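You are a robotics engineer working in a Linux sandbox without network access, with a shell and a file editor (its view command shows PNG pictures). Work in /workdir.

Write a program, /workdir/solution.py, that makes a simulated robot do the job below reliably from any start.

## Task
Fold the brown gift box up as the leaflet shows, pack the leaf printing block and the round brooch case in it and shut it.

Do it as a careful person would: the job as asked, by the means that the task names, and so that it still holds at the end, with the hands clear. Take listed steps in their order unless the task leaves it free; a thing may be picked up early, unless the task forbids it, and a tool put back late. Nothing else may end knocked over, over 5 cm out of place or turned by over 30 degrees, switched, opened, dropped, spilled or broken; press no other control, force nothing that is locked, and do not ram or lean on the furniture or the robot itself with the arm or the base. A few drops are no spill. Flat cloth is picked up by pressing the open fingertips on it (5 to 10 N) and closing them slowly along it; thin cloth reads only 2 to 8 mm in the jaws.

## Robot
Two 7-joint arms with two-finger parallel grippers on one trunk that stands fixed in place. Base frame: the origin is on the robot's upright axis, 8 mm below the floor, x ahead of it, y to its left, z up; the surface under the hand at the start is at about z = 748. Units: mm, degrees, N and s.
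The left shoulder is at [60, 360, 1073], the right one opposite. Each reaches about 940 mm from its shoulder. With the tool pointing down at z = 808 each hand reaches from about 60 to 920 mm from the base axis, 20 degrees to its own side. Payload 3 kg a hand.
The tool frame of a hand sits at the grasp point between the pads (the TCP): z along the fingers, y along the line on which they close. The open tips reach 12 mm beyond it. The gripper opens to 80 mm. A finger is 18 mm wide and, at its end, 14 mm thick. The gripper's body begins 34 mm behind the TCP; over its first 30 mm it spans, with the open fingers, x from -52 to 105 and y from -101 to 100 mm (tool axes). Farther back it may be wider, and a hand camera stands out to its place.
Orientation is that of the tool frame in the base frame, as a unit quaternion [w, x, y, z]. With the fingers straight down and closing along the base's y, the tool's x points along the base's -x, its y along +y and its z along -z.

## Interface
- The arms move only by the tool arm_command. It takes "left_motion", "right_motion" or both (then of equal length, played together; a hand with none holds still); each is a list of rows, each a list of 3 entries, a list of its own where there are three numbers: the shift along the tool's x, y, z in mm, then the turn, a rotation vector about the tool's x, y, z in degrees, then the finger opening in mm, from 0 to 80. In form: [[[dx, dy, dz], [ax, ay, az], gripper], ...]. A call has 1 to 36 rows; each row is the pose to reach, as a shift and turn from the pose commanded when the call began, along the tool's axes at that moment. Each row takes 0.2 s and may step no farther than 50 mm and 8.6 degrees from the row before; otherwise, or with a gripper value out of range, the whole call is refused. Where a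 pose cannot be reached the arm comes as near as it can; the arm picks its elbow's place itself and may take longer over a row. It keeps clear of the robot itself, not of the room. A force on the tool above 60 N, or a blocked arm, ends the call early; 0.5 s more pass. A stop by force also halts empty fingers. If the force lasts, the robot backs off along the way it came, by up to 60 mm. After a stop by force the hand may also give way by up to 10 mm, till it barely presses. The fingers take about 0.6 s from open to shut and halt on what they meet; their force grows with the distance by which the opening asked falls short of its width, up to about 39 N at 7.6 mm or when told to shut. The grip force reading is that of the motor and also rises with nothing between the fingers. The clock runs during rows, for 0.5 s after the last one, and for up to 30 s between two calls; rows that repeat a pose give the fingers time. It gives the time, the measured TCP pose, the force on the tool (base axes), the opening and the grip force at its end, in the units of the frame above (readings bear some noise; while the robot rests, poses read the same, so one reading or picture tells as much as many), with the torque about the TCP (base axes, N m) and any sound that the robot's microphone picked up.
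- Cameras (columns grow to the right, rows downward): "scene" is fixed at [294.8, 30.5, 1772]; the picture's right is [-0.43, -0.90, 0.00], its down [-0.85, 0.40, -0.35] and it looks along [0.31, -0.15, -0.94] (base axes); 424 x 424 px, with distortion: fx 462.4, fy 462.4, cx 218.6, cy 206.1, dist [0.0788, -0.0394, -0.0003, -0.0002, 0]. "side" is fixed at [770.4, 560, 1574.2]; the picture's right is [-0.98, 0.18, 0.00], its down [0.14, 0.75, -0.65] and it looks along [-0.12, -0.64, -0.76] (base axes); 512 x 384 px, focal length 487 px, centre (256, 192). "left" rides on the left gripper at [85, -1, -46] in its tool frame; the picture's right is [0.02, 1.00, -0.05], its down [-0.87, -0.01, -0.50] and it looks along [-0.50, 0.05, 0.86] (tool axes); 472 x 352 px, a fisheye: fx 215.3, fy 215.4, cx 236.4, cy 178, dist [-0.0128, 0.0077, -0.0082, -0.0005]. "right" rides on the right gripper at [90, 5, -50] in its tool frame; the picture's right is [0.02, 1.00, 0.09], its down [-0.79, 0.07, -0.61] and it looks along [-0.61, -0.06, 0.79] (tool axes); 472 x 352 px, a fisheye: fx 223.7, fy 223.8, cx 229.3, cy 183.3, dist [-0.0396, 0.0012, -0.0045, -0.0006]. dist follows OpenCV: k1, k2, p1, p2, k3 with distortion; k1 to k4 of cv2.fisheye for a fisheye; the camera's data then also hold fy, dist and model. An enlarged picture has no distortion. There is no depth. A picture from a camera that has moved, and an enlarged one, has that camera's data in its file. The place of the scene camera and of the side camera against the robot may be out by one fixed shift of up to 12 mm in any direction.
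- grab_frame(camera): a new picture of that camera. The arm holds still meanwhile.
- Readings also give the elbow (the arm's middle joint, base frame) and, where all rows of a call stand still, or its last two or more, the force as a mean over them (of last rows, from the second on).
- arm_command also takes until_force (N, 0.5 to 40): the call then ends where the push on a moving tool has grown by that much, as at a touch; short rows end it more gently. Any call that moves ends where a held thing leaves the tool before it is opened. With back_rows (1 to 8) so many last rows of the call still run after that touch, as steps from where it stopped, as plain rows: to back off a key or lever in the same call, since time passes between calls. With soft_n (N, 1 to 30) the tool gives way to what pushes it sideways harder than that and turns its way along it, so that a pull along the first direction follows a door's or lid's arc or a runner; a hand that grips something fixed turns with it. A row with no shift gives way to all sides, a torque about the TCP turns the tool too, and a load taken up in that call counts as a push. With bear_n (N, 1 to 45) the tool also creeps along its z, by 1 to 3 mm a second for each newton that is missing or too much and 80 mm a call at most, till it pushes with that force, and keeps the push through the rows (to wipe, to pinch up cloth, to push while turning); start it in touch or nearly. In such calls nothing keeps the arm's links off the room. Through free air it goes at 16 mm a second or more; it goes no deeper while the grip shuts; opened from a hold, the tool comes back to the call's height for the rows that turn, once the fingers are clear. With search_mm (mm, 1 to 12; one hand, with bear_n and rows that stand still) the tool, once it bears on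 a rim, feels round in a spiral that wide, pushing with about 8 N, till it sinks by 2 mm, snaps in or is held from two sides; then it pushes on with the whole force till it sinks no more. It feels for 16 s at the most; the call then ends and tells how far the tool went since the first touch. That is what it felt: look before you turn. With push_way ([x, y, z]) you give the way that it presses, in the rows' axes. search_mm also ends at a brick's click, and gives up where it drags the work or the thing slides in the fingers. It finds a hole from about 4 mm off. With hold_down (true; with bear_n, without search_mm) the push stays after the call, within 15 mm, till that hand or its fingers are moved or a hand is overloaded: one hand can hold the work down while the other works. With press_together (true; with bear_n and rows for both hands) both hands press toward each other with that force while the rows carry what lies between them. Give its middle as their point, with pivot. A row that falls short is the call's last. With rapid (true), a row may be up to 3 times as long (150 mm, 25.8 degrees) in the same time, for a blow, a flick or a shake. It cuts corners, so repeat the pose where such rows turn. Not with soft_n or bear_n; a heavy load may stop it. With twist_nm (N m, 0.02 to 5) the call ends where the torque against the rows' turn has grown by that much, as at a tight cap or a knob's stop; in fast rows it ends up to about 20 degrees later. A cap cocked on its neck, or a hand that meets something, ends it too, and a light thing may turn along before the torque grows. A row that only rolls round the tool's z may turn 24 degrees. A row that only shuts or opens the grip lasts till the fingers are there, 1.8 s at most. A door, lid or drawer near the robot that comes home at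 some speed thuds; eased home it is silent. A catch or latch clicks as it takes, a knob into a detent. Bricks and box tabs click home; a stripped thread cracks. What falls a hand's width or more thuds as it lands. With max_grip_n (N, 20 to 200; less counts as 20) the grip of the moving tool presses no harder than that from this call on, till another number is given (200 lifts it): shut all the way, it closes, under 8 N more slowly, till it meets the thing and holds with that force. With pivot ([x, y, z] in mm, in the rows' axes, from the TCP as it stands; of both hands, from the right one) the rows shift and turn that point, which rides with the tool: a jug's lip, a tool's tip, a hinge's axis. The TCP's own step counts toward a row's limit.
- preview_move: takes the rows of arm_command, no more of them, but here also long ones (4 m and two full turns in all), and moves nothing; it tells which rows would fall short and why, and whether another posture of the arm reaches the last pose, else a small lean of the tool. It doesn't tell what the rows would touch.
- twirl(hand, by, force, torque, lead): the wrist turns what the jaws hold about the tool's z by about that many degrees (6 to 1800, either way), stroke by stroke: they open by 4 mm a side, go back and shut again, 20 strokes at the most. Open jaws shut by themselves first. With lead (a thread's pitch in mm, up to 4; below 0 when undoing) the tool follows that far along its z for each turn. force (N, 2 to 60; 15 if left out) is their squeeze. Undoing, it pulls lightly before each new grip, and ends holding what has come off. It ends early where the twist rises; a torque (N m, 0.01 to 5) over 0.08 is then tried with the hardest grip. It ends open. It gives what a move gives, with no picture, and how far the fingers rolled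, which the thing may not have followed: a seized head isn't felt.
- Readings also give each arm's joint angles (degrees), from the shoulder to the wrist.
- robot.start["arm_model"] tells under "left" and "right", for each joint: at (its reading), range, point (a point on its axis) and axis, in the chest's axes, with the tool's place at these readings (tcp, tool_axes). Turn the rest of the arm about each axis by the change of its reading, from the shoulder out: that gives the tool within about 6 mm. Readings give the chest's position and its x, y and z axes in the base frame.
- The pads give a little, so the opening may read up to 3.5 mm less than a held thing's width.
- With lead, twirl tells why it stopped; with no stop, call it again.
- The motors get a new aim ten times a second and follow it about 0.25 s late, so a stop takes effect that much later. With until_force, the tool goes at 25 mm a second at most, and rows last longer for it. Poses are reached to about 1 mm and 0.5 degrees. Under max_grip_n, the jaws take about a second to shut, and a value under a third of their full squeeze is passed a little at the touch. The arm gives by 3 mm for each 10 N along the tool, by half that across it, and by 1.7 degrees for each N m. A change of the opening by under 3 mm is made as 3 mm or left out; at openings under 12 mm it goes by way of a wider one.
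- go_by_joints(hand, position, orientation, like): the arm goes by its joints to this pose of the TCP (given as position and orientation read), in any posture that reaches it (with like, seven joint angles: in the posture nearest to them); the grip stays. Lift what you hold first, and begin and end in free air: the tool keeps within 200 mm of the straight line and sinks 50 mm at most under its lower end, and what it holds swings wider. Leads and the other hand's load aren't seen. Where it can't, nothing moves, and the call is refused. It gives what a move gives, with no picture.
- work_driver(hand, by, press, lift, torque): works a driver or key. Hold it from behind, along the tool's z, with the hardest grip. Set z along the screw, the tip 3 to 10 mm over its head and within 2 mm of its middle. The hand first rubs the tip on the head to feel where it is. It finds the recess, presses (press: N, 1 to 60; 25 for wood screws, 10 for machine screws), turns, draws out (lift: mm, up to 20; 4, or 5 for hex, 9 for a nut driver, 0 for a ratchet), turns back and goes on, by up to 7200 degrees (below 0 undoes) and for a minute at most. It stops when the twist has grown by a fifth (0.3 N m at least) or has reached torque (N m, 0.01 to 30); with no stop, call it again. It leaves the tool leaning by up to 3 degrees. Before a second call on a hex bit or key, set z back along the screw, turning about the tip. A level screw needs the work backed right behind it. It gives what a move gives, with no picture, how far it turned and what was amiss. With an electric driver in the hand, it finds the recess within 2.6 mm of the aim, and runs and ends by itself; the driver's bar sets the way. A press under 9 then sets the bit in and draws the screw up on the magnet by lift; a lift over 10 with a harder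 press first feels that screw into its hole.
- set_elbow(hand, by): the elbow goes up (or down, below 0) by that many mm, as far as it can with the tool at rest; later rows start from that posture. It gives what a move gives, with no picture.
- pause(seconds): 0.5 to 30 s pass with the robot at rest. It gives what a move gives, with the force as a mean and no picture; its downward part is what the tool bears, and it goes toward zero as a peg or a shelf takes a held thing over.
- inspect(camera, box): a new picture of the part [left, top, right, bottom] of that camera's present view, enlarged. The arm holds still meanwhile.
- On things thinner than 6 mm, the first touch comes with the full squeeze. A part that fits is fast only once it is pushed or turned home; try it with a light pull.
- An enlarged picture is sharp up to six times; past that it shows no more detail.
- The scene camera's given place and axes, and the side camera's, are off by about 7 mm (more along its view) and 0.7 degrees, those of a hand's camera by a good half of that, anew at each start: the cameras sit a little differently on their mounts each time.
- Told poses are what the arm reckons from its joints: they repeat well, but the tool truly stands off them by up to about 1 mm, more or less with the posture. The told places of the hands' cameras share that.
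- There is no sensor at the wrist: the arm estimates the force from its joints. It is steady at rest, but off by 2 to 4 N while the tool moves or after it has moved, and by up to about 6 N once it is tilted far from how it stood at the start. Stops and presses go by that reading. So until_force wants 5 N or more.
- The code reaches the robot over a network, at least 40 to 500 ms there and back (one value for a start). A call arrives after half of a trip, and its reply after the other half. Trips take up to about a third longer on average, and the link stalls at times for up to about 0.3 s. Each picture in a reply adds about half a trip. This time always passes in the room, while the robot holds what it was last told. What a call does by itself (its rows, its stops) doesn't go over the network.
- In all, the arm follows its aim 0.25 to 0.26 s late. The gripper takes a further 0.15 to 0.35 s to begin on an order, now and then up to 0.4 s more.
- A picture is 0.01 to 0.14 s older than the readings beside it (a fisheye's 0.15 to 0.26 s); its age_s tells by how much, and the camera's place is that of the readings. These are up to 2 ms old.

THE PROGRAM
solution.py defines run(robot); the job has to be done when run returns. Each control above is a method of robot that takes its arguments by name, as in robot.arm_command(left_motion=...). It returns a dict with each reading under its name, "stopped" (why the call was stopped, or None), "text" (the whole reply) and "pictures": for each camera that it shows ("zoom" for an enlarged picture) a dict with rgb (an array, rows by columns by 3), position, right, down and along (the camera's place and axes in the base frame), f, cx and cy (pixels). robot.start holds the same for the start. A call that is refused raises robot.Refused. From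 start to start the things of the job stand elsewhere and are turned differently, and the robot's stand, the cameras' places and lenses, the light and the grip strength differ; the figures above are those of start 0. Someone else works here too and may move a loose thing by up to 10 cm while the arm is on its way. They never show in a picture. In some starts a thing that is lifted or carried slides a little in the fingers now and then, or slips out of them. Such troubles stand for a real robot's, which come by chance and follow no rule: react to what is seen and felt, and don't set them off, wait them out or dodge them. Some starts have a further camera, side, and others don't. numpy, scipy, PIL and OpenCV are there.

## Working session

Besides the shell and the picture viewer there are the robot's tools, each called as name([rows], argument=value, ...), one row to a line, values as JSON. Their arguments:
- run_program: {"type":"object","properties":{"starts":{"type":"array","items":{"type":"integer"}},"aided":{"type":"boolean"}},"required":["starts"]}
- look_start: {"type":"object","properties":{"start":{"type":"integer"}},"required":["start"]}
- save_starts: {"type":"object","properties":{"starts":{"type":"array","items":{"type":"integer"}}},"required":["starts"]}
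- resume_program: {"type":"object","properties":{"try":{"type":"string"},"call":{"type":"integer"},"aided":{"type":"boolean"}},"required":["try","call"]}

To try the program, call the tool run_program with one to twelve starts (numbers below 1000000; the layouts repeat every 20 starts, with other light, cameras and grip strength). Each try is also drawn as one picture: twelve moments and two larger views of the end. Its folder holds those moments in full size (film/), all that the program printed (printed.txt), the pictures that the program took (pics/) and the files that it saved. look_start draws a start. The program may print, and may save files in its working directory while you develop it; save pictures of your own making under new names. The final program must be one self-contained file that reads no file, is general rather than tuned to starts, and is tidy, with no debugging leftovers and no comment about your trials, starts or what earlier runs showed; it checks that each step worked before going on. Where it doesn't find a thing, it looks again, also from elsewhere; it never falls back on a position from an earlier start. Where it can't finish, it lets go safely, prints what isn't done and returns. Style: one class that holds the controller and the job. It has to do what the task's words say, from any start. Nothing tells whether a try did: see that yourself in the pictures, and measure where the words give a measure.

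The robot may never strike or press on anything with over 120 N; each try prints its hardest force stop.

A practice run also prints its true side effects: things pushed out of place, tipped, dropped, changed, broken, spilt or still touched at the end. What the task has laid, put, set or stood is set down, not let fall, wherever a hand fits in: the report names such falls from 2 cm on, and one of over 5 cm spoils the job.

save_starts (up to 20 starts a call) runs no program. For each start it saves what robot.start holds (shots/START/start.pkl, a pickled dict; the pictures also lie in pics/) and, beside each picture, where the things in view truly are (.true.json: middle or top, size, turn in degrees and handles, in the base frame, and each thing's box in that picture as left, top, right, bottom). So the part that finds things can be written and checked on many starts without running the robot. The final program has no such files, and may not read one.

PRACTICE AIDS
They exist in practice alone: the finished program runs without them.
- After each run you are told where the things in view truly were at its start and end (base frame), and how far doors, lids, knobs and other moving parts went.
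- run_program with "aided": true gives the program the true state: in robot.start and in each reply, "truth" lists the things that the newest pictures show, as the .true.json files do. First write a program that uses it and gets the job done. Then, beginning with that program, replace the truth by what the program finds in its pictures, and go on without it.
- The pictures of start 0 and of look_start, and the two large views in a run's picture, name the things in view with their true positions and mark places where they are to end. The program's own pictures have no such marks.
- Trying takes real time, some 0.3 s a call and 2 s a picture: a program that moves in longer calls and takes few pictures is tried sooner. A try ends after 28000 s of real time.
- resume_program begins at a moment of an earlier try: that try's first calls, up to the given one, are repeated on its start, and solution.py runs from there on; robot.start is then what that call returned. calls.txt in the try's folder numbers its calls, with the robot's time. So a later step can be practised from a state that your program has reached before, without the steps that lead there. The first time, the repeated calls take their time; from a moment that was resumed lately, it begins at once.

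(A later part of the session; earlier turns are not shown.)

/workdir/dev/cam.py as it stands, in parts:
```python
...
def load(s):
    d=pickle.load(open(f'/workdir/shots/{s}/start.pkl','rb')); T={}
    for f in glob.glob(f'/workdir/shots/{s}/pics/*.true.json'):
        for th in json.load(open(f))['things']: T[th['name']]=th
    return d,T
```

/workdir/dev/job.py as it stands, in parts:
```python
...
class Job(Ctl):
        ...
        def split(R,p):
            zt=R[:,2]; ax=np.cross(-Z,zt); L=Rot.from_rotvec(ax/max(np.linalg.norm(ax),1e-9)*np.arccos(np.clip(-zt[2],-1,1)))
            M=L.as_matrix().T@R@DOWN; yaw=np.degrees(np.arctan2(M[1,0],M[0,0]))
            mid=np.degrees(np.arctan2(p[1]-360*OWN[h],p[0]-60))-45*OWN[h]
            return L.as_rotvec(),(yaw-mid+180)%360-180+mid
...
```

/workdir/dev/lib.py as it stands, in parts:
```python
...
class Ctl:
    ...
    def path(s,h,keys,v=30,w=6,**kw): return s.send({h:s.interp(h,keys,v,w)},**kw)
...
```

```bash
cd /workdir && cat dev/e7.py dev/e11.py dev/cam.py dev/mont.py dev/mk.sh; ls dev/e*.py; cat dev/e10.py dev/e9.py dev/e8.py
```

```text
def run(robot):
    j=Job(robot,resume=(17,65)); h='left'
    def K(z,L,y=73,g=17): return j.key((0,y,z),tool(0,0,L),g,(0,-g/2,TIP))
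    j.path(h,[K(18,0,71)]*3+[K(11,0)],v=4); j.log('open',h)
    for z,L,y in ((4,-2,75),(-1,-4,76),(-5,-6,77),(-8,-8,78),(-10,-10,78)):
        j.path(h,[K(z,L,y)],v=2); j.log('down',h)
    j.wait(5); j.log('wait',h)
    j.path(h,[K(10,0)],v=4); j.log('rel',h)
    j.path(h,[K(10,0,63,30)]*3,v=4); j.log('open',h)
def run(robot):
    j=Job(robot); D={'start':robot.start,'views':[]}
    def shot(cam,tag):
        p=j.pic(cam); D['views'].append((tag,cam,p,{k:j.r[k] for k in j.r if k.endswith(('position','orientation'))},dict(j.T)))
    def over(h,x,y,z,yaw=0,tilt=15):
        R=rot(Z,yaw)@tool(0,tilt); return (A(x,y,z)-R@A(87,0,-48),R,80)
    j.send({h:j.interp(h,[(j.p[h]+A(0,0,60),),over(h,420,y,1220)],45,8) for h,y in (('left',200),('right',-260))})
    j.wait(.5)
    for c in ('left','right','scene'): shot(c,'over')
    try:
        b=j.T['goods board']['centre']
        j.travel('left',over('left',b[0]-40,b[1],j.z0+230),z=200); j.wait(.5); shot('left','goods')
        j.travel('left',over('left',420,330,1100),z=200)
        j.look(); h='right'; R=tool(0); y0=np.degrees(np.arctan2(j.Rb[1,0],j.Rb[0,0])); o=j.o.copy()
        j.travel(h,j.key((0,-70,8),R,80),z=300); j.path(h,[j.key((0,-70,-1),R,80)],v=3); F=j.F(h)[2]; z=j.pos(h)[2]-TIP-3-j.z0
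        c=j.B(0,-70,0)+A(0,-30,0); j.Rb=rot(Z,y0-10*np.sign(y0)); j.o=c-j.Rb@A(0,-70,0); want=j.o.copy(); Rw=j.Rb
        j.path(h,[j.key((0,-70,-1),R,80)],v=6,w=2); j.path(h,[j.key((0,-70,120),R,80)],v=20); j.look()
        print('F',F,'z',round(z,1),'err',j.o-want,round(ang(Rw,j.Rb),1),j.T['brown gift box']['size'])
        c=j.B(0,-70,0)
        j.travel(h,over(h,c[0]-50,c[1],j.z0+280),z=200); j.wait(.5); shot(h,'blank')
    finally: pickle.dump(D,open('data.pkl','wb'))
import numpy as np,cv2,pickle,json,glob
def project(c,P):
    d=np.asarray(P,float)-c['position']; x=d@c['right']; y=d@c['down']; z=d@c['along']
    m=c.get('model'); k=c.get('dist')
    if m=='fisheye':
        r=np.hypot(x,y)+1e-9; t=np.arctan2(r,z); s=t*(1+k[0]*t**2+k[1]*t**4+k[2]*t**6+k[3]*t**8)/r; a,b=x*s,y*s
    else:
        a,b=x/z,y/z
        if k is not None:
            r2=a*a+b*b; s=1+k[0]*r2+k[1]*r2**2+k[4]*r2**3
            a,b=a*s+2*k[2]*a*b+k[3]*(r2+2*a*a),b*s+k[2]*(r2+2*b*b)+2*k[3]*a*b
    return np.stack([c['cx']+c['f']*a,c['cy']+c.get('fy',c['f'])*b],-1)
def load(s):
    d=pickle.load(open(f'/workdir/shots/{s}/start.pkl','rb')); T={}
    for f in glob.glob(f'/workdir/shots/{s}/pics/*.true.json'):
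        for th in json.load(open(f))['things']: T[th['name']]=th
    return d,T
#!/usr/bin/env python3
# mont.py run cols names...  -> v/m.png
import sys,cv2,numpy as np,glob,os
run=sys.argv[1]
d=sorted(glob.glob('/workdir/runs/*'),key=lambda p:int(os.path.basename(p).split('_')[0]))[-1] if run=='last' else glob.glob(f'/workdir/runs/{int(run):03d}_*')[0]
cols=int(sys.argv[2]); fs=[]
for n in sys.argv[3:]:
    fs+=sorted(f for f in glob.glob(f'{d}/{n}.png') if not f.endswith('film.png'))
W=int(os.environ.get('W',min(1536//cols,760)))
ims=[]
for f in fs:
    im=cv2.imread(f); im=cv2.resize(im,(W,int(W*im.shape[0]/im.shape[1])),interpolation=cv2.INTER_CUBIC if W>im.shape[1] else cv2.INTER_AREA)
    cv2.putText(im,os.path.basename(f)[:-4],(3,14),0,0.5,(0,255,255),1); ims.append(im)
rows=[]
for i in range(0,len(ims),cols):
    r=ims[i:i+cols]; H=max(x.shape[0] for x in r)
    r=[np.pad(x,((0,H-x.shape[0]),(0,0),(0,0))) for x in r]+[np.zeros((H,W,3),np.uint8)]*(cols-len(r))
    rows.append(np.hstack(r))
cv2.imwrite('/workdir/v/m.png',np.vstack(rows)); print(d,len(fs))
#!/bin/sh
cd /workdir; cat dev/lib.py dev/job.py dev/$1.py > solution.py; python3 -m py_compile solution.py
dev/e1.py
dev/e10.py
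dev/e11.py
dev/e2.py
dev/e3.py
dev/e4.py
dev/e5.py
dev/e6.py
dev/e7.py
dev/e8.py
dev/e9.py
def run(robot):
    j=Job(robot,resume=(26,78))
    j.back()
    j.pic('side','b',[100,30,400,280])
    for side in (1,-1):
        j.lift_side('right',side,-255,72,40,lean=19)
        j.over_side('right',side,-255,top=154,H=72,L=40,d=9,lean=19)
    j.over_flap()
    j.park('right'); j.log('end')
    j.pic('side','c',[100,30,400,280])
def run(robot):
    j=Job(robot,resume=(27,112))
    j.over_flap(top=106)
    j.park('right')
    j.hold_top(lean=40); j.look()
    j.stand()
    j.shut()
    j.wait(10)
    j.go('right',j.p['right']+A(0,-10,60),v=10); j.log('free')
    j.park('left')
    j.park('right'); j.wait(5); j.log('end')
    j.wait(30); j.log('end')
    j.pic('side','d',[100,30,400,280])
def run(robot):
    j=Job(robot,resume=(21,74))
    j.park('right'); j.look()
    j.hold('left',-138,g=70); j.look()
    for side in (1,-1):
        j.lift_side('right',side,-255,72,38)
        j.over_side('right',side,-255,top=140,H=72,L=38,d=9)
    j.lift_end('right',-283.7,-323.7)
    j.go('right',j.p['right']+j.Rb@A(0,-20,0))
    j.over_flap()
    j.park('right'); j.log('end')
    j.pic('side','b',[150,100,450,350])
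```

```bash
cd /workdir && cat > dev/v1.py <<'E'
import pickle,cv2,numpy as np
rows=[]
for s in (20,21,22,25):
    D=pickle.load(open(f'runs/031_start{s}/data.pkl','rb'))
    ims=[cv2.resize(v[2]['rgb'][:,:,::-1],(472,352)) for v in D['views'] if v[1]!='scene']
    rows.append(np.hstack(ims))
    print(s,[(v[0],v[1]) for v in D['views']], list(D['start']['pictures']))
print({k:(v if k!='rgb' else v.shape) for k,v in D['views'][0][2].items()})
cv2.imwrite('v/m.png',np.vstack(rows))
E
python3 dev/v1.py
```

```text
20 [('over', 'left'), ('over', 'right'), ('over', 'scene'), ('goods', 'left'), ('blank', 'right')] ['scene', 'right', 'left', 'side']
21 [('over', 'left'), ('over', 'right'), ('over', 'scene'), ('goods', 'left'), ('blank', 'right')] ['scene', 'right', 'left', 'side']
22 [('over', 'left'), ('over', 'right'), ('over', 'scene'), ('goods', 'left'), ('blank', 'right')] ['scene', 'right', 'left', 'side']
25 [('over', 'left'), ('over', 'right'), ('over', 'scene'), ('goods', 'left'), ('blank', 'right')] ['scene', 'right', 'left', 'side']
{'position': array([ 421.1,  194.9, 1223.4]), 'right': array([-0.0636,  0.9964, -0.0561]), 'down': array([0.9168, 0.0805, 0.3912]), 'along': array([ 0.3943, -0.0265, -0.9186]), 'f': 226.5, 'cx': 244.4, 'cy': 176.8, 'fy': 226.6, 'dist': array([-0.0104, -0.0126, -0.0091, -0.0015]), 'model': 'fisheye', 'age_s': 0.246, 'rgb': (352, 472, 3)}
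```

View /workdir/v/m.png

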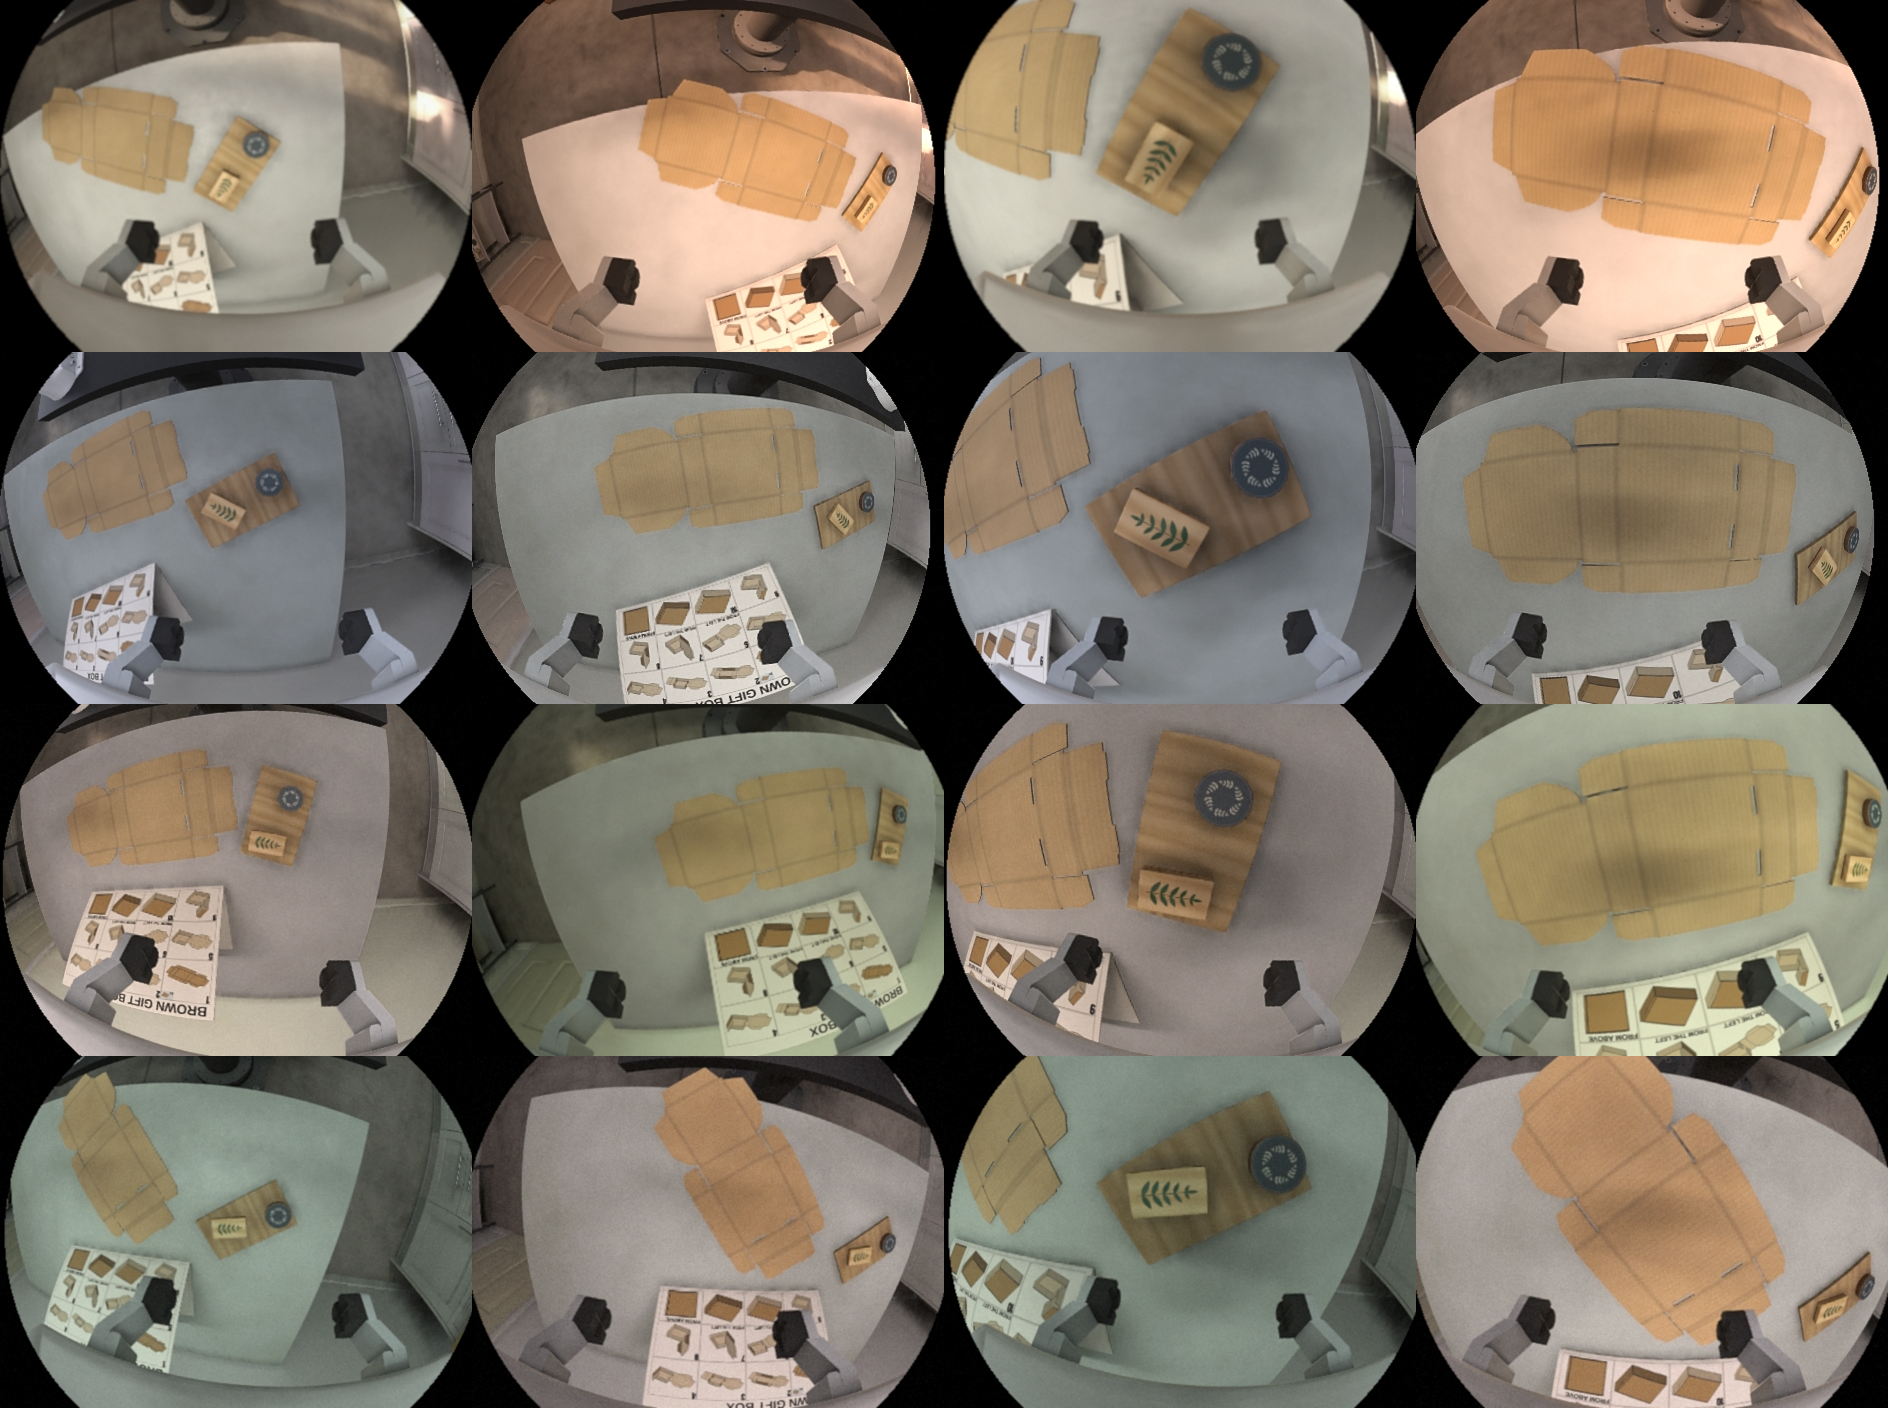

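View /workdir/v/all_a.png

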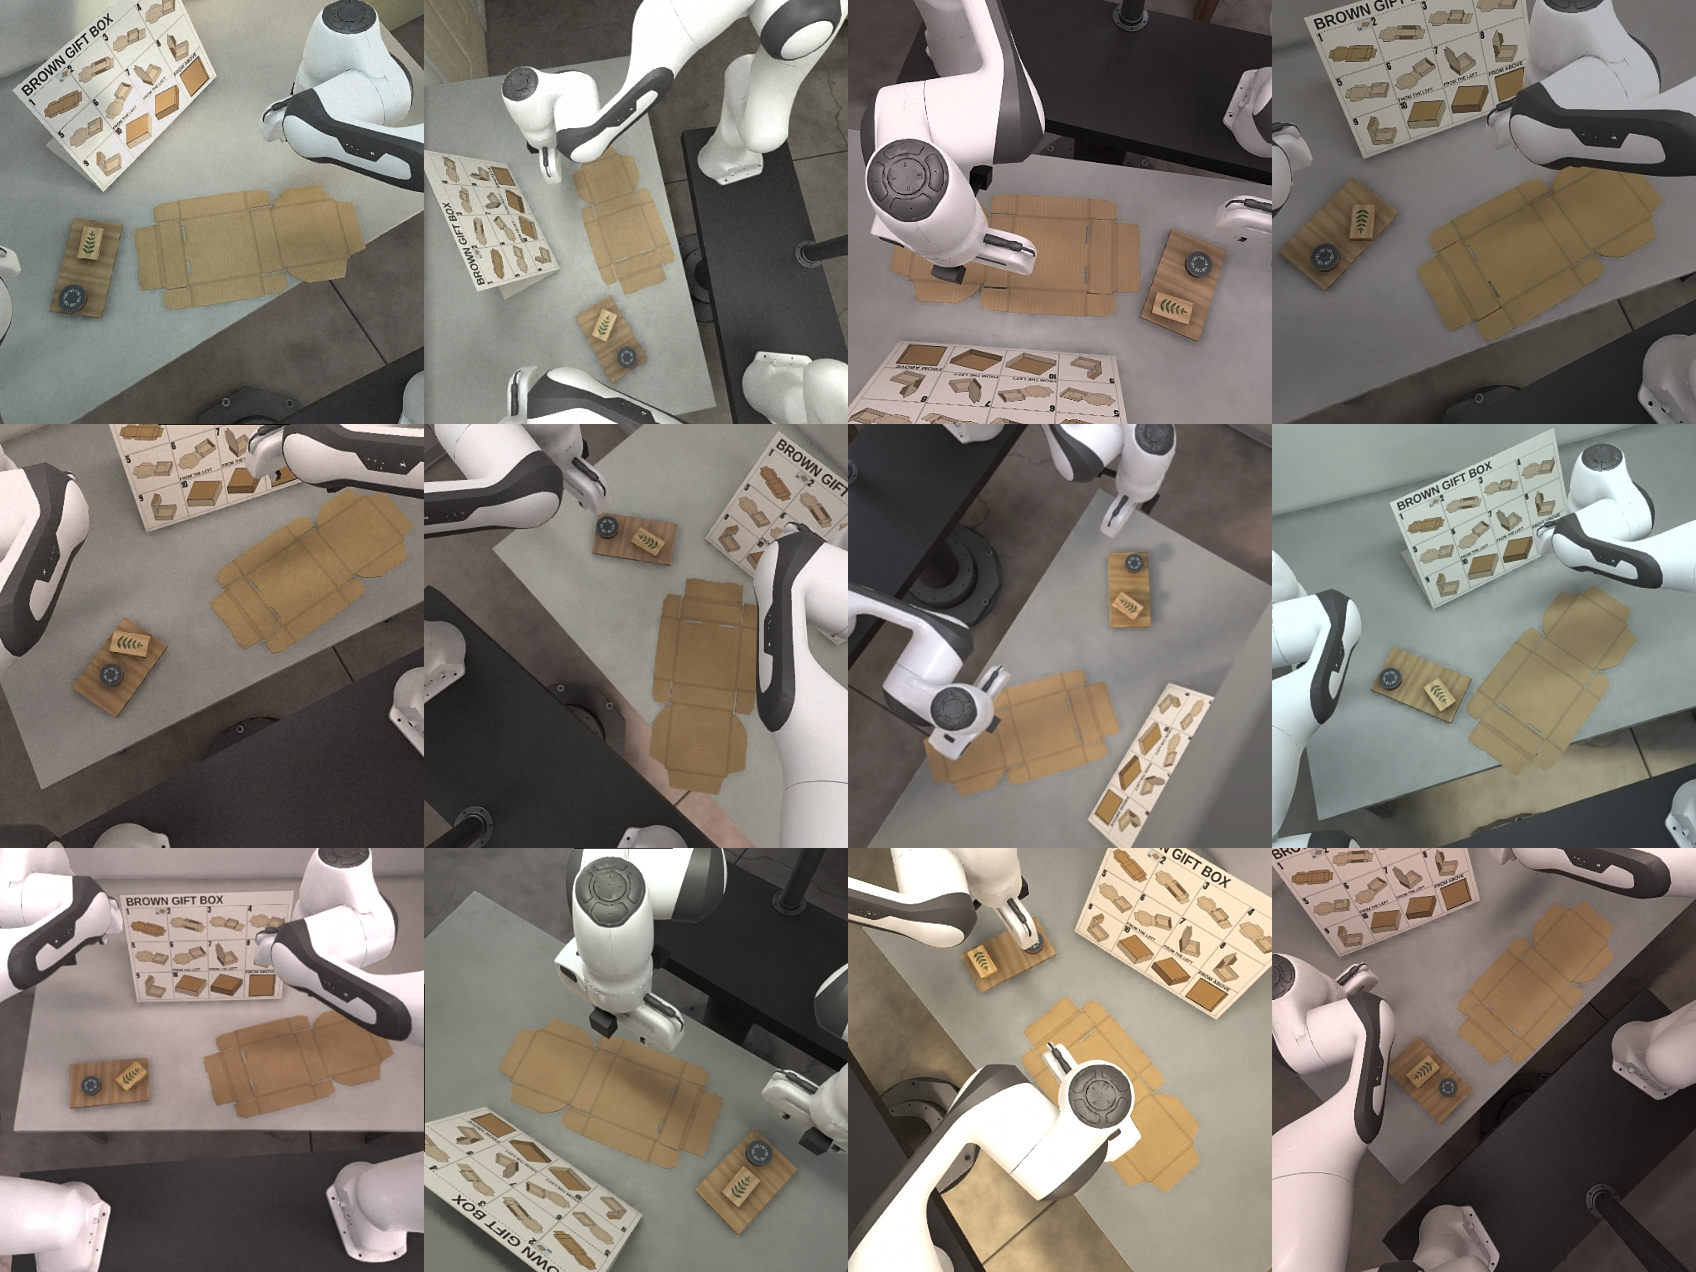

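```bash
cd /workdir && cat > dev/v2.py <<'E'
import sys; sys.path.insert(0,'dev')
from cam import *
for s in range(20):
    d,T=load(s)
    if s==0: print([k for k in T]); 
    o=[]
    for k,t in T.items():
        if k.startswith('brown gift box ') : continue
        o.append(f"{k.split()[-1][:7]}:{[round(x) for x in t.get('centre',[0])]},{t.get('yaw')}")
    print(s,'side' in d['pictures'],' '.join(o))
print(T['goods board']);print([t for k,t in T.items() if 'leaflet' in k])
E
python3 dev/v2.py
```

```text
['brown gift box', 'leaf printing block', 'brown gift box inside', 'round brooch case', 'brown gift box left lid wing', 'brown gift box left back ear', 'brown gift box lid', 'brown gift box back wall', 'brown gift box lid flap', 'brown gift box left side', 'goods board', 'brown gift box right lid wing', 'brown gift box right back ear', 'brown gift box left front ear', 'brown gift box right side', 'brown gift box inner wall']
0 True box:[540, -99, 749],165.0 block:[658, 158, 769],-32.0 case:[561, 231, 768],146.0 board:[618, 183, 754],-122.0
1 True box:[411, -136, 740],-167.0 block:[510, 138, 760],-120.0 case:[453, 234, 759],-54.0 leaflet:[806, -202, 871],-67.0 board:[495, 176, 745],-155.0
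2 True box:[464, -36, 741],-168.0 block:[513, 226, 760],87.0 case:[414, 262, 761],90.0 board:[455, 244, 746],-98.0 leaflet:[762, -48, 872],-79.0
3 True box:[390, -199, 732],-176.0 block:[575, 52, 752],155.0 case:[536, 140, 752],42.0 board:[582, 100, 737],-154.0
4 True box:[436, -230, 736],-172.0 block:[464, 168, 755],-127.0 case:[418, 233, 755],130.0 leaflet:[773, -202, 867],-98.0 board:[431, 209, 741],-151.0
5 True box:[494, -148, 742],124.0 block:[610, 148, 760],98.0 case:[571, 251, 761],47.0 leaflet:[814, -162, 873],-90.0 board:[599, 183, 746],-148.0
6 True box:[711, -271, 732],140.0 block:[716, 124, 750],177.0 case:[665, 235, 751],-112.0 board:[694, 171, 736],-145.0
7 True box:[420, -101, 745],-144.0 block:[483, 124, 765],-161.0 case:[558, 225, 764],123.0 leaflet:[850, -107, 876],-78.0 board:[528, 159, 750],139.0
8 True box:[405, -181, 740],-169.0 block:[391, 210, 759],-49.0 case:[373, 318, 758],110.0 leaflet:[709, -18, 871],-93.0 board:[383, 273, 744],-178.0
9 True box:[523, -12, 748],-166.0 block:[556, 278, 766],173.0 case:[474, 274, 766],157.0 board:[533, 282, 752],-101.0
10 True box:[642, -195, 736],-175.0 block:[568, 182, 755],-94.0 case:[700, 154, 755],1.0 board:[635, 168, 740],84.0
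11 True box:[377, -214, 747],-176.0 block:[413, 115, 766],89.0 case:[336, 96, 765],123.0 board:[388, 121, 751],-88.0 leaflet:[820, -159, 878],-110.0
12 True box:[622, -227, 742],132.0 block:[647, 211, 761],176.0 case:[579, 151, 761],-97.0 board:[615, 186, 746],-71.0
13 True box:[371, -324, 733],-179.0 block:[357, 49, 752],138.0 case:[401, 109, 752],23.0 board:[370, 67, 737],163.0 leaflet:[713, -255, 864],-110.0
14 True box:[566, -186, 743],164.0 block:[584, 203, 762],162.0 case:[574, 75, 761],-16.0 board:[599, 144, 748],-6.0
15 True box:[494, 13, 746],-134.0 block:[563, 298, 766],80.0 case:[595, 192, 765],-64.0 board:[572, 255, 751],30.0
16 True box:[397, -202, 751],162.0 block:[442, 141, 770],85.0 case:[353, 83, 770],94.0 leaflet:[710, -253, 882],-89.0
17 True box:[448, -99, 750],-145.0 block:[433, 239, 770],104.0 case:[467, 132, 769],147.0 board:[435, 192, 755],21.0
18 True box:[593, -156, 733],-178.0 block:[713, 195, 751],73.0 case:[773, 166, 752],-158.0 board:[736, 200, 737],79.0
19 True box:[553, -100, 751],162.0 block:[479, 214, 769],172.0 case:[574, 249, 769],168.0 board:[519, 246, 755],114.0
{'name': 'goods board', 'centre': [519.0, 246.0, 755.0], 'size': [121.0, 197.0, 11.0], 'yaw': 114.0, 'tilt': 0, 'foot_top_z': [750.0, 761.0], 'box': [64, -22, 223, 155]}
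[]
```

```bash
cd /workdir && ls -la v; ls runs/003_start8 runs/003_start8/pics runs/004_start0 | head -60; nproc; free -g | head -2; python3 - <<'E'
import sys; sys.path.insert(0,'dev')
from cam import *
d,T=load(0)
for k,t in T.items(): print({a:b for a,b in t.items() if a!='box'})
E
```

```text
total 13268
drwxr-xr-x 2 agent agent    4096 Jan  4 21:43 .
drwxr-xr-x 9 agent agent    4096 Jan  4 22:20 ..
-rw-r--r-- 1 agent agent 3174825 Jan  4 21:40 all_a.png
-rw-r--r-- 1 agent agent 2247659 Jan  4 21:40 all_b.png
-rw-r--r-- 1 agent agent 1280890 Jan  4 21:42 blank.png
-rw-r--r-- 1 agent agent 3266251 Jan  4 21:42 leaf.png
-rw-r--r-- 1 agent agent 3597756 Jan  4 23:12 m.png
runs/003_start8:
blank.png
blank1.png
blank2.png
calls.txt
film
film.png
leaf.png
leaf00.png
leaf01.png
leaf10.png
leaf11.png
leaf20.png
leaf21.png
pics
printed.txt
solution.py

runs/003_start8/pics:
000_left.json
000_left.png
000_right.json
000_right.png
000_scene.json
000_scene.png
000_side.json
000_side.png
001_zoom.json
001_zoom.png
002_zoom.json
002_zoom.png
003_zoom.json
003_zoom.png
004_zoom.json
004_zoom.png
005_zoom.json
005_zoom.png
006_zoom.json
006_zoom.png
007_zoom.json
007_zoom.png
008_zoom.json
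008_zoom.png
009_zoom.json
009_zoom.png
010_zoom.json
010_zoom.png

runs/004_start0:
a0.png
a1.png
b0.png
b1.png
c1.png
calls.txt
film
film.png
pics
printed.txt
solution.py
2
               total        used        free      shared  buff/cache   available
Mem:               3           0           3           0           0           3
{'name': 'brown gift box', 'centre': [540.0, -99.0, 749.0], 'size': [153.0, 163.0, 3.0], 'yaw': 165.0, 'tilt': 0, 'foot_top_z': [748.0, 751.0]}
{'name': 'leaf printing block', 'centre': [658.0, 158.0, 769.0], 'size': [72.0, 44.0, 18.0], 'yaw': -32.0, 'tilt': 0, 'foot_top_z': [760.0, 778.0]}
{'name': 'brown gift box inside', 'top': [540.0, -100.0, 751.0], 'size': [126.0, 126.0], 'yaw': 165.0}
{'name': 'round brooch case', 'centre': [561.0, 231.0, 768.0], 'size': [58.0, 58.0, 16.0], 'yaw': 146.0, 'tilt': 0, 'foot_top_z': [760.0, 776.0]}
{'name': 'brown gift box left lid wing', 'centre': [572.0, -326.0, 749.0], 'handles': [[582.0, -340.0, 749.0]], 'moves': 'turns', 'axis': [-0.27, -0.96, 0.0], 'pivot': [554.0, -318.0, 749.0], 'now': 0.0, 'shut_open': [90.0, 0.0]}
{'name': 'brown gift box left back ear', 'centre': [609.0, -228.0, 749.0], 'handles': [[594.0, -245.0, 749.0]], 'moves': 'turns', 'axis': [-0.96, 0.27, 0.0], 'pivot': [617.0, -201.0, 749.0], 'now': 0.0, 'shut_open': [90.0, 0.0]}
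{'name': 'brown gift box lid', 'centre': [485.0, -298.0, 749.0], 'moves': 'turns', 'axis': [-0.96, 0.27, 0.0], 'pivot': [505.0, -225.0, 749.0], 'now': 0.0, 'shut_open': [90.0, 0.0]}
{'name': 'brown gift box back wall', 'centre': [512.0, -201.0, 749.0], 'moves': 'turns', 'axis': [-0.96, 0.27, 0.0], 'pivot': [518.0, -177.0, 749.0], 'now': -0.0, 'shut_open': [90.0, 0.0]}
{'name': 'brown gift box lid flap', 'centre': [459.0, -391.0, 749.0], 'handles': [[456.0, -404.0, 749.0]], 'moves': 'turns', 'axis': [-0.96, 0.27, 0.0], 'pivot': [464.0, -372.0, 749.0], 'now': 0.0, 'shut_open': [90.0, 0.0]}
{'name': 'brown gift box left side', 'centre': [638.0, -126.0, 749.0], 'moves': 'turns', 'axis': [-0.27, -0.96, 0.0], 'pivot': [614.0, -119.0, 749.0], 'now': -0.0, 'shut_open': [90.0, 0.0]}
{'name': 'goods board', 'centre': [618.0, 183.0, 754.0], 'size': [111.0, 210.0, 12.0], 'yaw': -122.0, 'tilt': 0, 'foot_top_z': [748.0, 760.0]}
{'name': 'brown gift box right lid wing', 'centre': [396.0, -277.0, 749.0], 'handles': [[380.0, -284.0, 749.0]], 'moves': 'turns', 'axis': [0.27, 0.96, 0.0], 'pivot': [415.0, -279.0, 749.0], 'now': 0.0, 'shut_open': [90.0, 0.0]}
{'name': 'brown gift box right back ear', 'centre': [415.0, -174.0, 749.0], 'handles': [[413.0, -195.0, 749.0]], 'moves': 'turns', 'axis': [-0.96, 0.27, 0.0], 'pivot': [421.0, -147.0, 749.0], 'now': 0.0, 'shut_open': [90.0, 0.0]}
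{'name': 'brown gift box left front ear', 'centre': [666.0, -22.0, 749.0], 'handles': [[663.0, 2.0, 749.0]], 'moves': 'turns', 'axis': [0.96, -0.27, 0.0], 'pivot': [659.0, -50.0, 749.0], 'now': -0.0, 'shut_open': [90.0, 0.0]}
{'name': 'brown gift box right side', 'centre': [443.0, -72.0, 749.0], 'moves': 'turns', 'axis': [0.27, 0.96, 0.0], 'pivot': [466.0, -78.0, 749.0], 'now': -0.0, 'shut_open': [90.0, 0.0]}
{'name': 'brown gift box inner wall', 'centre': [583.0, 57.0, 749.0], 'handles': [[587.0, 73.0, 749.0]], 'moves': 'turns', 'axis': [0.96, -0.27, 0.0], 'pivot': [577.0, 34.0, 749.0], 'now': 0.0, 'shut_open': [90.0, 0.0]}
```

View /workdir/v/blank.png

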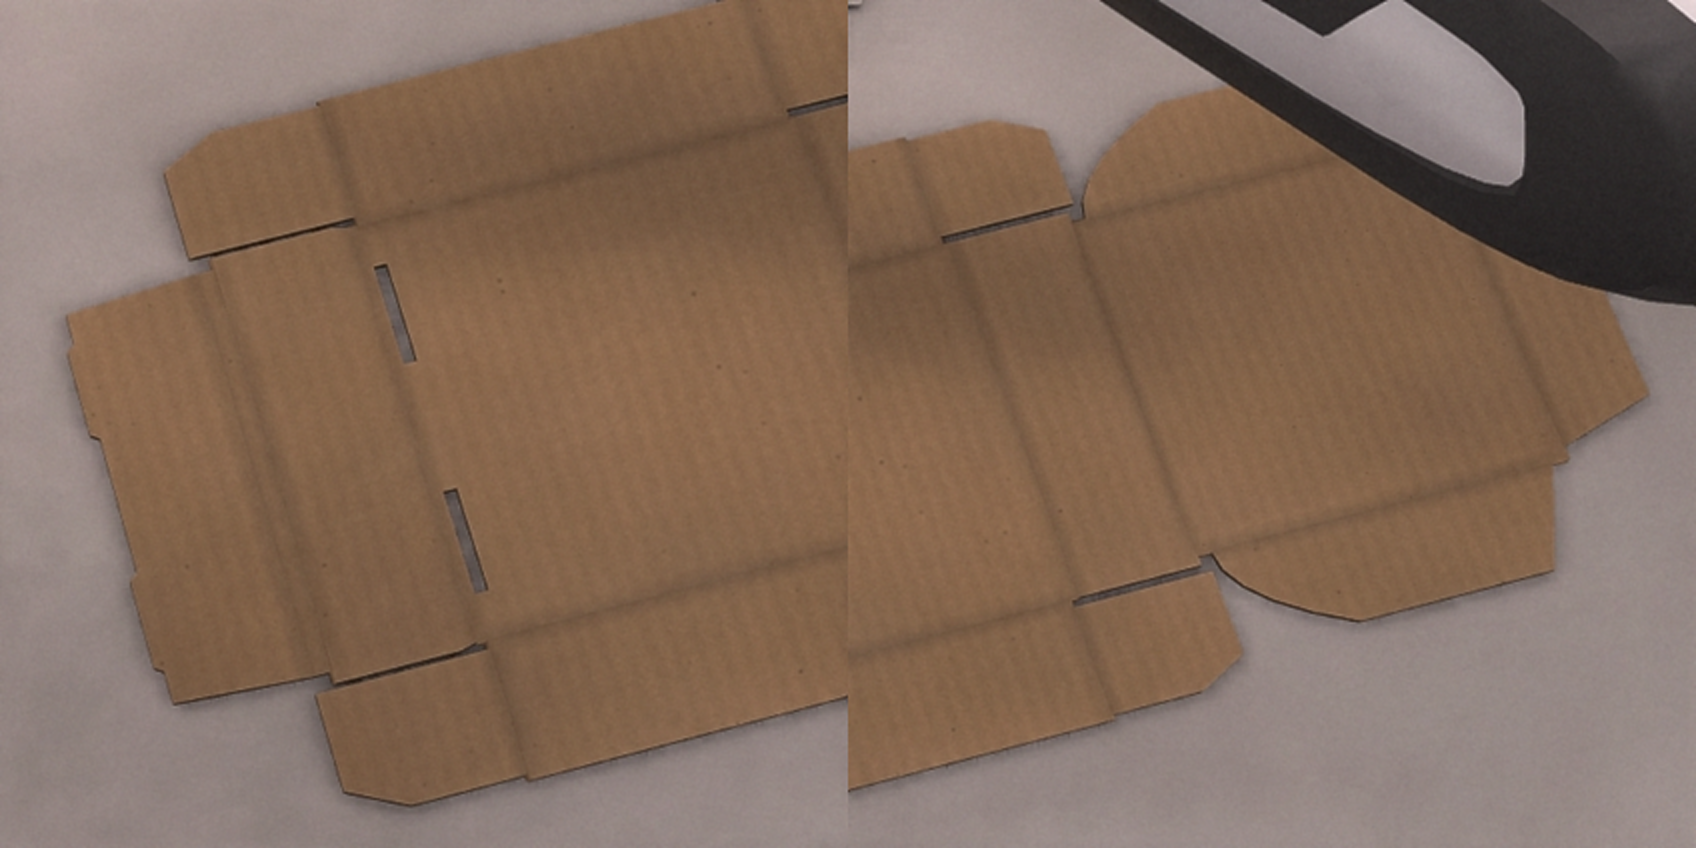

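```bash
cd /workdir
cat > dev/per.py <<'E'
import numpy as np, cv2
from scipy.spatial.transform import Rotation as Rot
from scipy.optimize import least_squares
from scipy import ndimage
X,Y,Z=np.eye(3)
def vec(*a): return np.array(a,float)
def rot(axis,deg): return Rot.from_rotvec(np.asarray(axis,float)*np.radians(deg)).as_matrix()
def blank_panels():
    def whole(*half): return list(half)+[(-x,y) for x,y in half[::-1]]
    P={'base':(None,(0,0),X,whole((76.5,-81.5),(76.5,81.5))),
       'front':('base',(0,81.5),X,whole((78,81.5),(78,130.5))),
       'top':('front',(0,130.5),X,whole((74,130.5),(74,137.5))),
       'inner':('top',(0,137.5),X,whole((74,137.5),(74,185))),
       'back':('base',(0,-81.5),-X,whole((74.5,-81.5),(74.5,-130.5))),
       'lid':('back',(0,-130.5),-X,whole((72,-130.5),(72,-283.7))),
       'flap':('lid',(0,-283.7),-X,whole((66,-283.7),(58,-323.7)))}
    for s in (1,-1):
        def half(*pts): return [(s*x,y) for x,y in pts]
        P['side',s]=('base',(s*76.5,0),-s*Y,half((76.5,-78.3),(126,-78.3),(126,78.3),(76.5,78.3)))
        P['wing',s]=('lid',(s*72,0),-s*Y,half((72,-137),(87,-142),(101,-159),(112,-186),(112,-267),(72,-278)))
        for e,end in ((1,137),(-1,133.5)):
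            P['ear',s,e]=(('side',s),(0,e*78.3),e*X,half((78.5,e*78.3),(124.5,e*78.3),(124.5,e*(end-21)),(115,e*end),(78.5,e*end)))
    return P
PANELS=blank_panels()
def corners(folds):
    frames={None:(np.eye(3),vec(0,0,1.5))}; out={}
    for name,(parent,hinge,axis,outline) in PANELS.items():
        R,t=frames[parent]; h=vec(*hinge,0); Rn=R@rot(axis,folds.get(name,0.))
        frames[name]=Rn,t+R@h-Rn@h
        out[name]=(np.c_[outline,np.zeros(len(outline))]@Rn.T+frames[name][1],Rn[:,2])
    return out
def pixels(c,d):
    k=c['dist']; r=np.hypot(d[...,0],d[...,1])+1e-9; t=np.arctan2(r,d[...,2]); t2=np.minimum(t,1.3)**2
    s=t*(1+t2*(k[0]+t2*(k[1]+t2*(k[2]+t2*k[3]))))/r
    return (c['cx']+c['f']*s*d[...,0]).astype('f4'),(c['cy']+c['fy']*s*d[...,1]).astype('f4')
def sample(c,img,P):
    M=np.c_[c['right'],c['down'],c['along']]
    return cv2.remap(img,*pixels(c,(P-c['position'])@M),cv2.INTER_LINEAR)
E
cat > dev/v3.py <<'E'
import sys,pickle; sys.path.insert(0,'dev')
from per import *
rows=[]
for s in (20,21,22,25):
    D=pickle.load(open(f'runs/031_start{s}/data.pkl','rb'))
    T=D['views'][0][4]; z=T['brown gift box']['foot_top_z'][0]
    G=np.stack(np.meshgrid(np.arange(150,1050,3.),np.arange(-950,600,3.),[z],indexing='ij'),-1)[:,:,0]
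    ims=[sample(v[2],v[2]['rgb'],G)[:,:,::-1] for v in D['views'][:2]]
    rows.append(np.hstack(ims))
cv2.imwrite('v/m.png',np.vstack(rows))
E
python3 dev/v3.py
```

```text
(no output)
```

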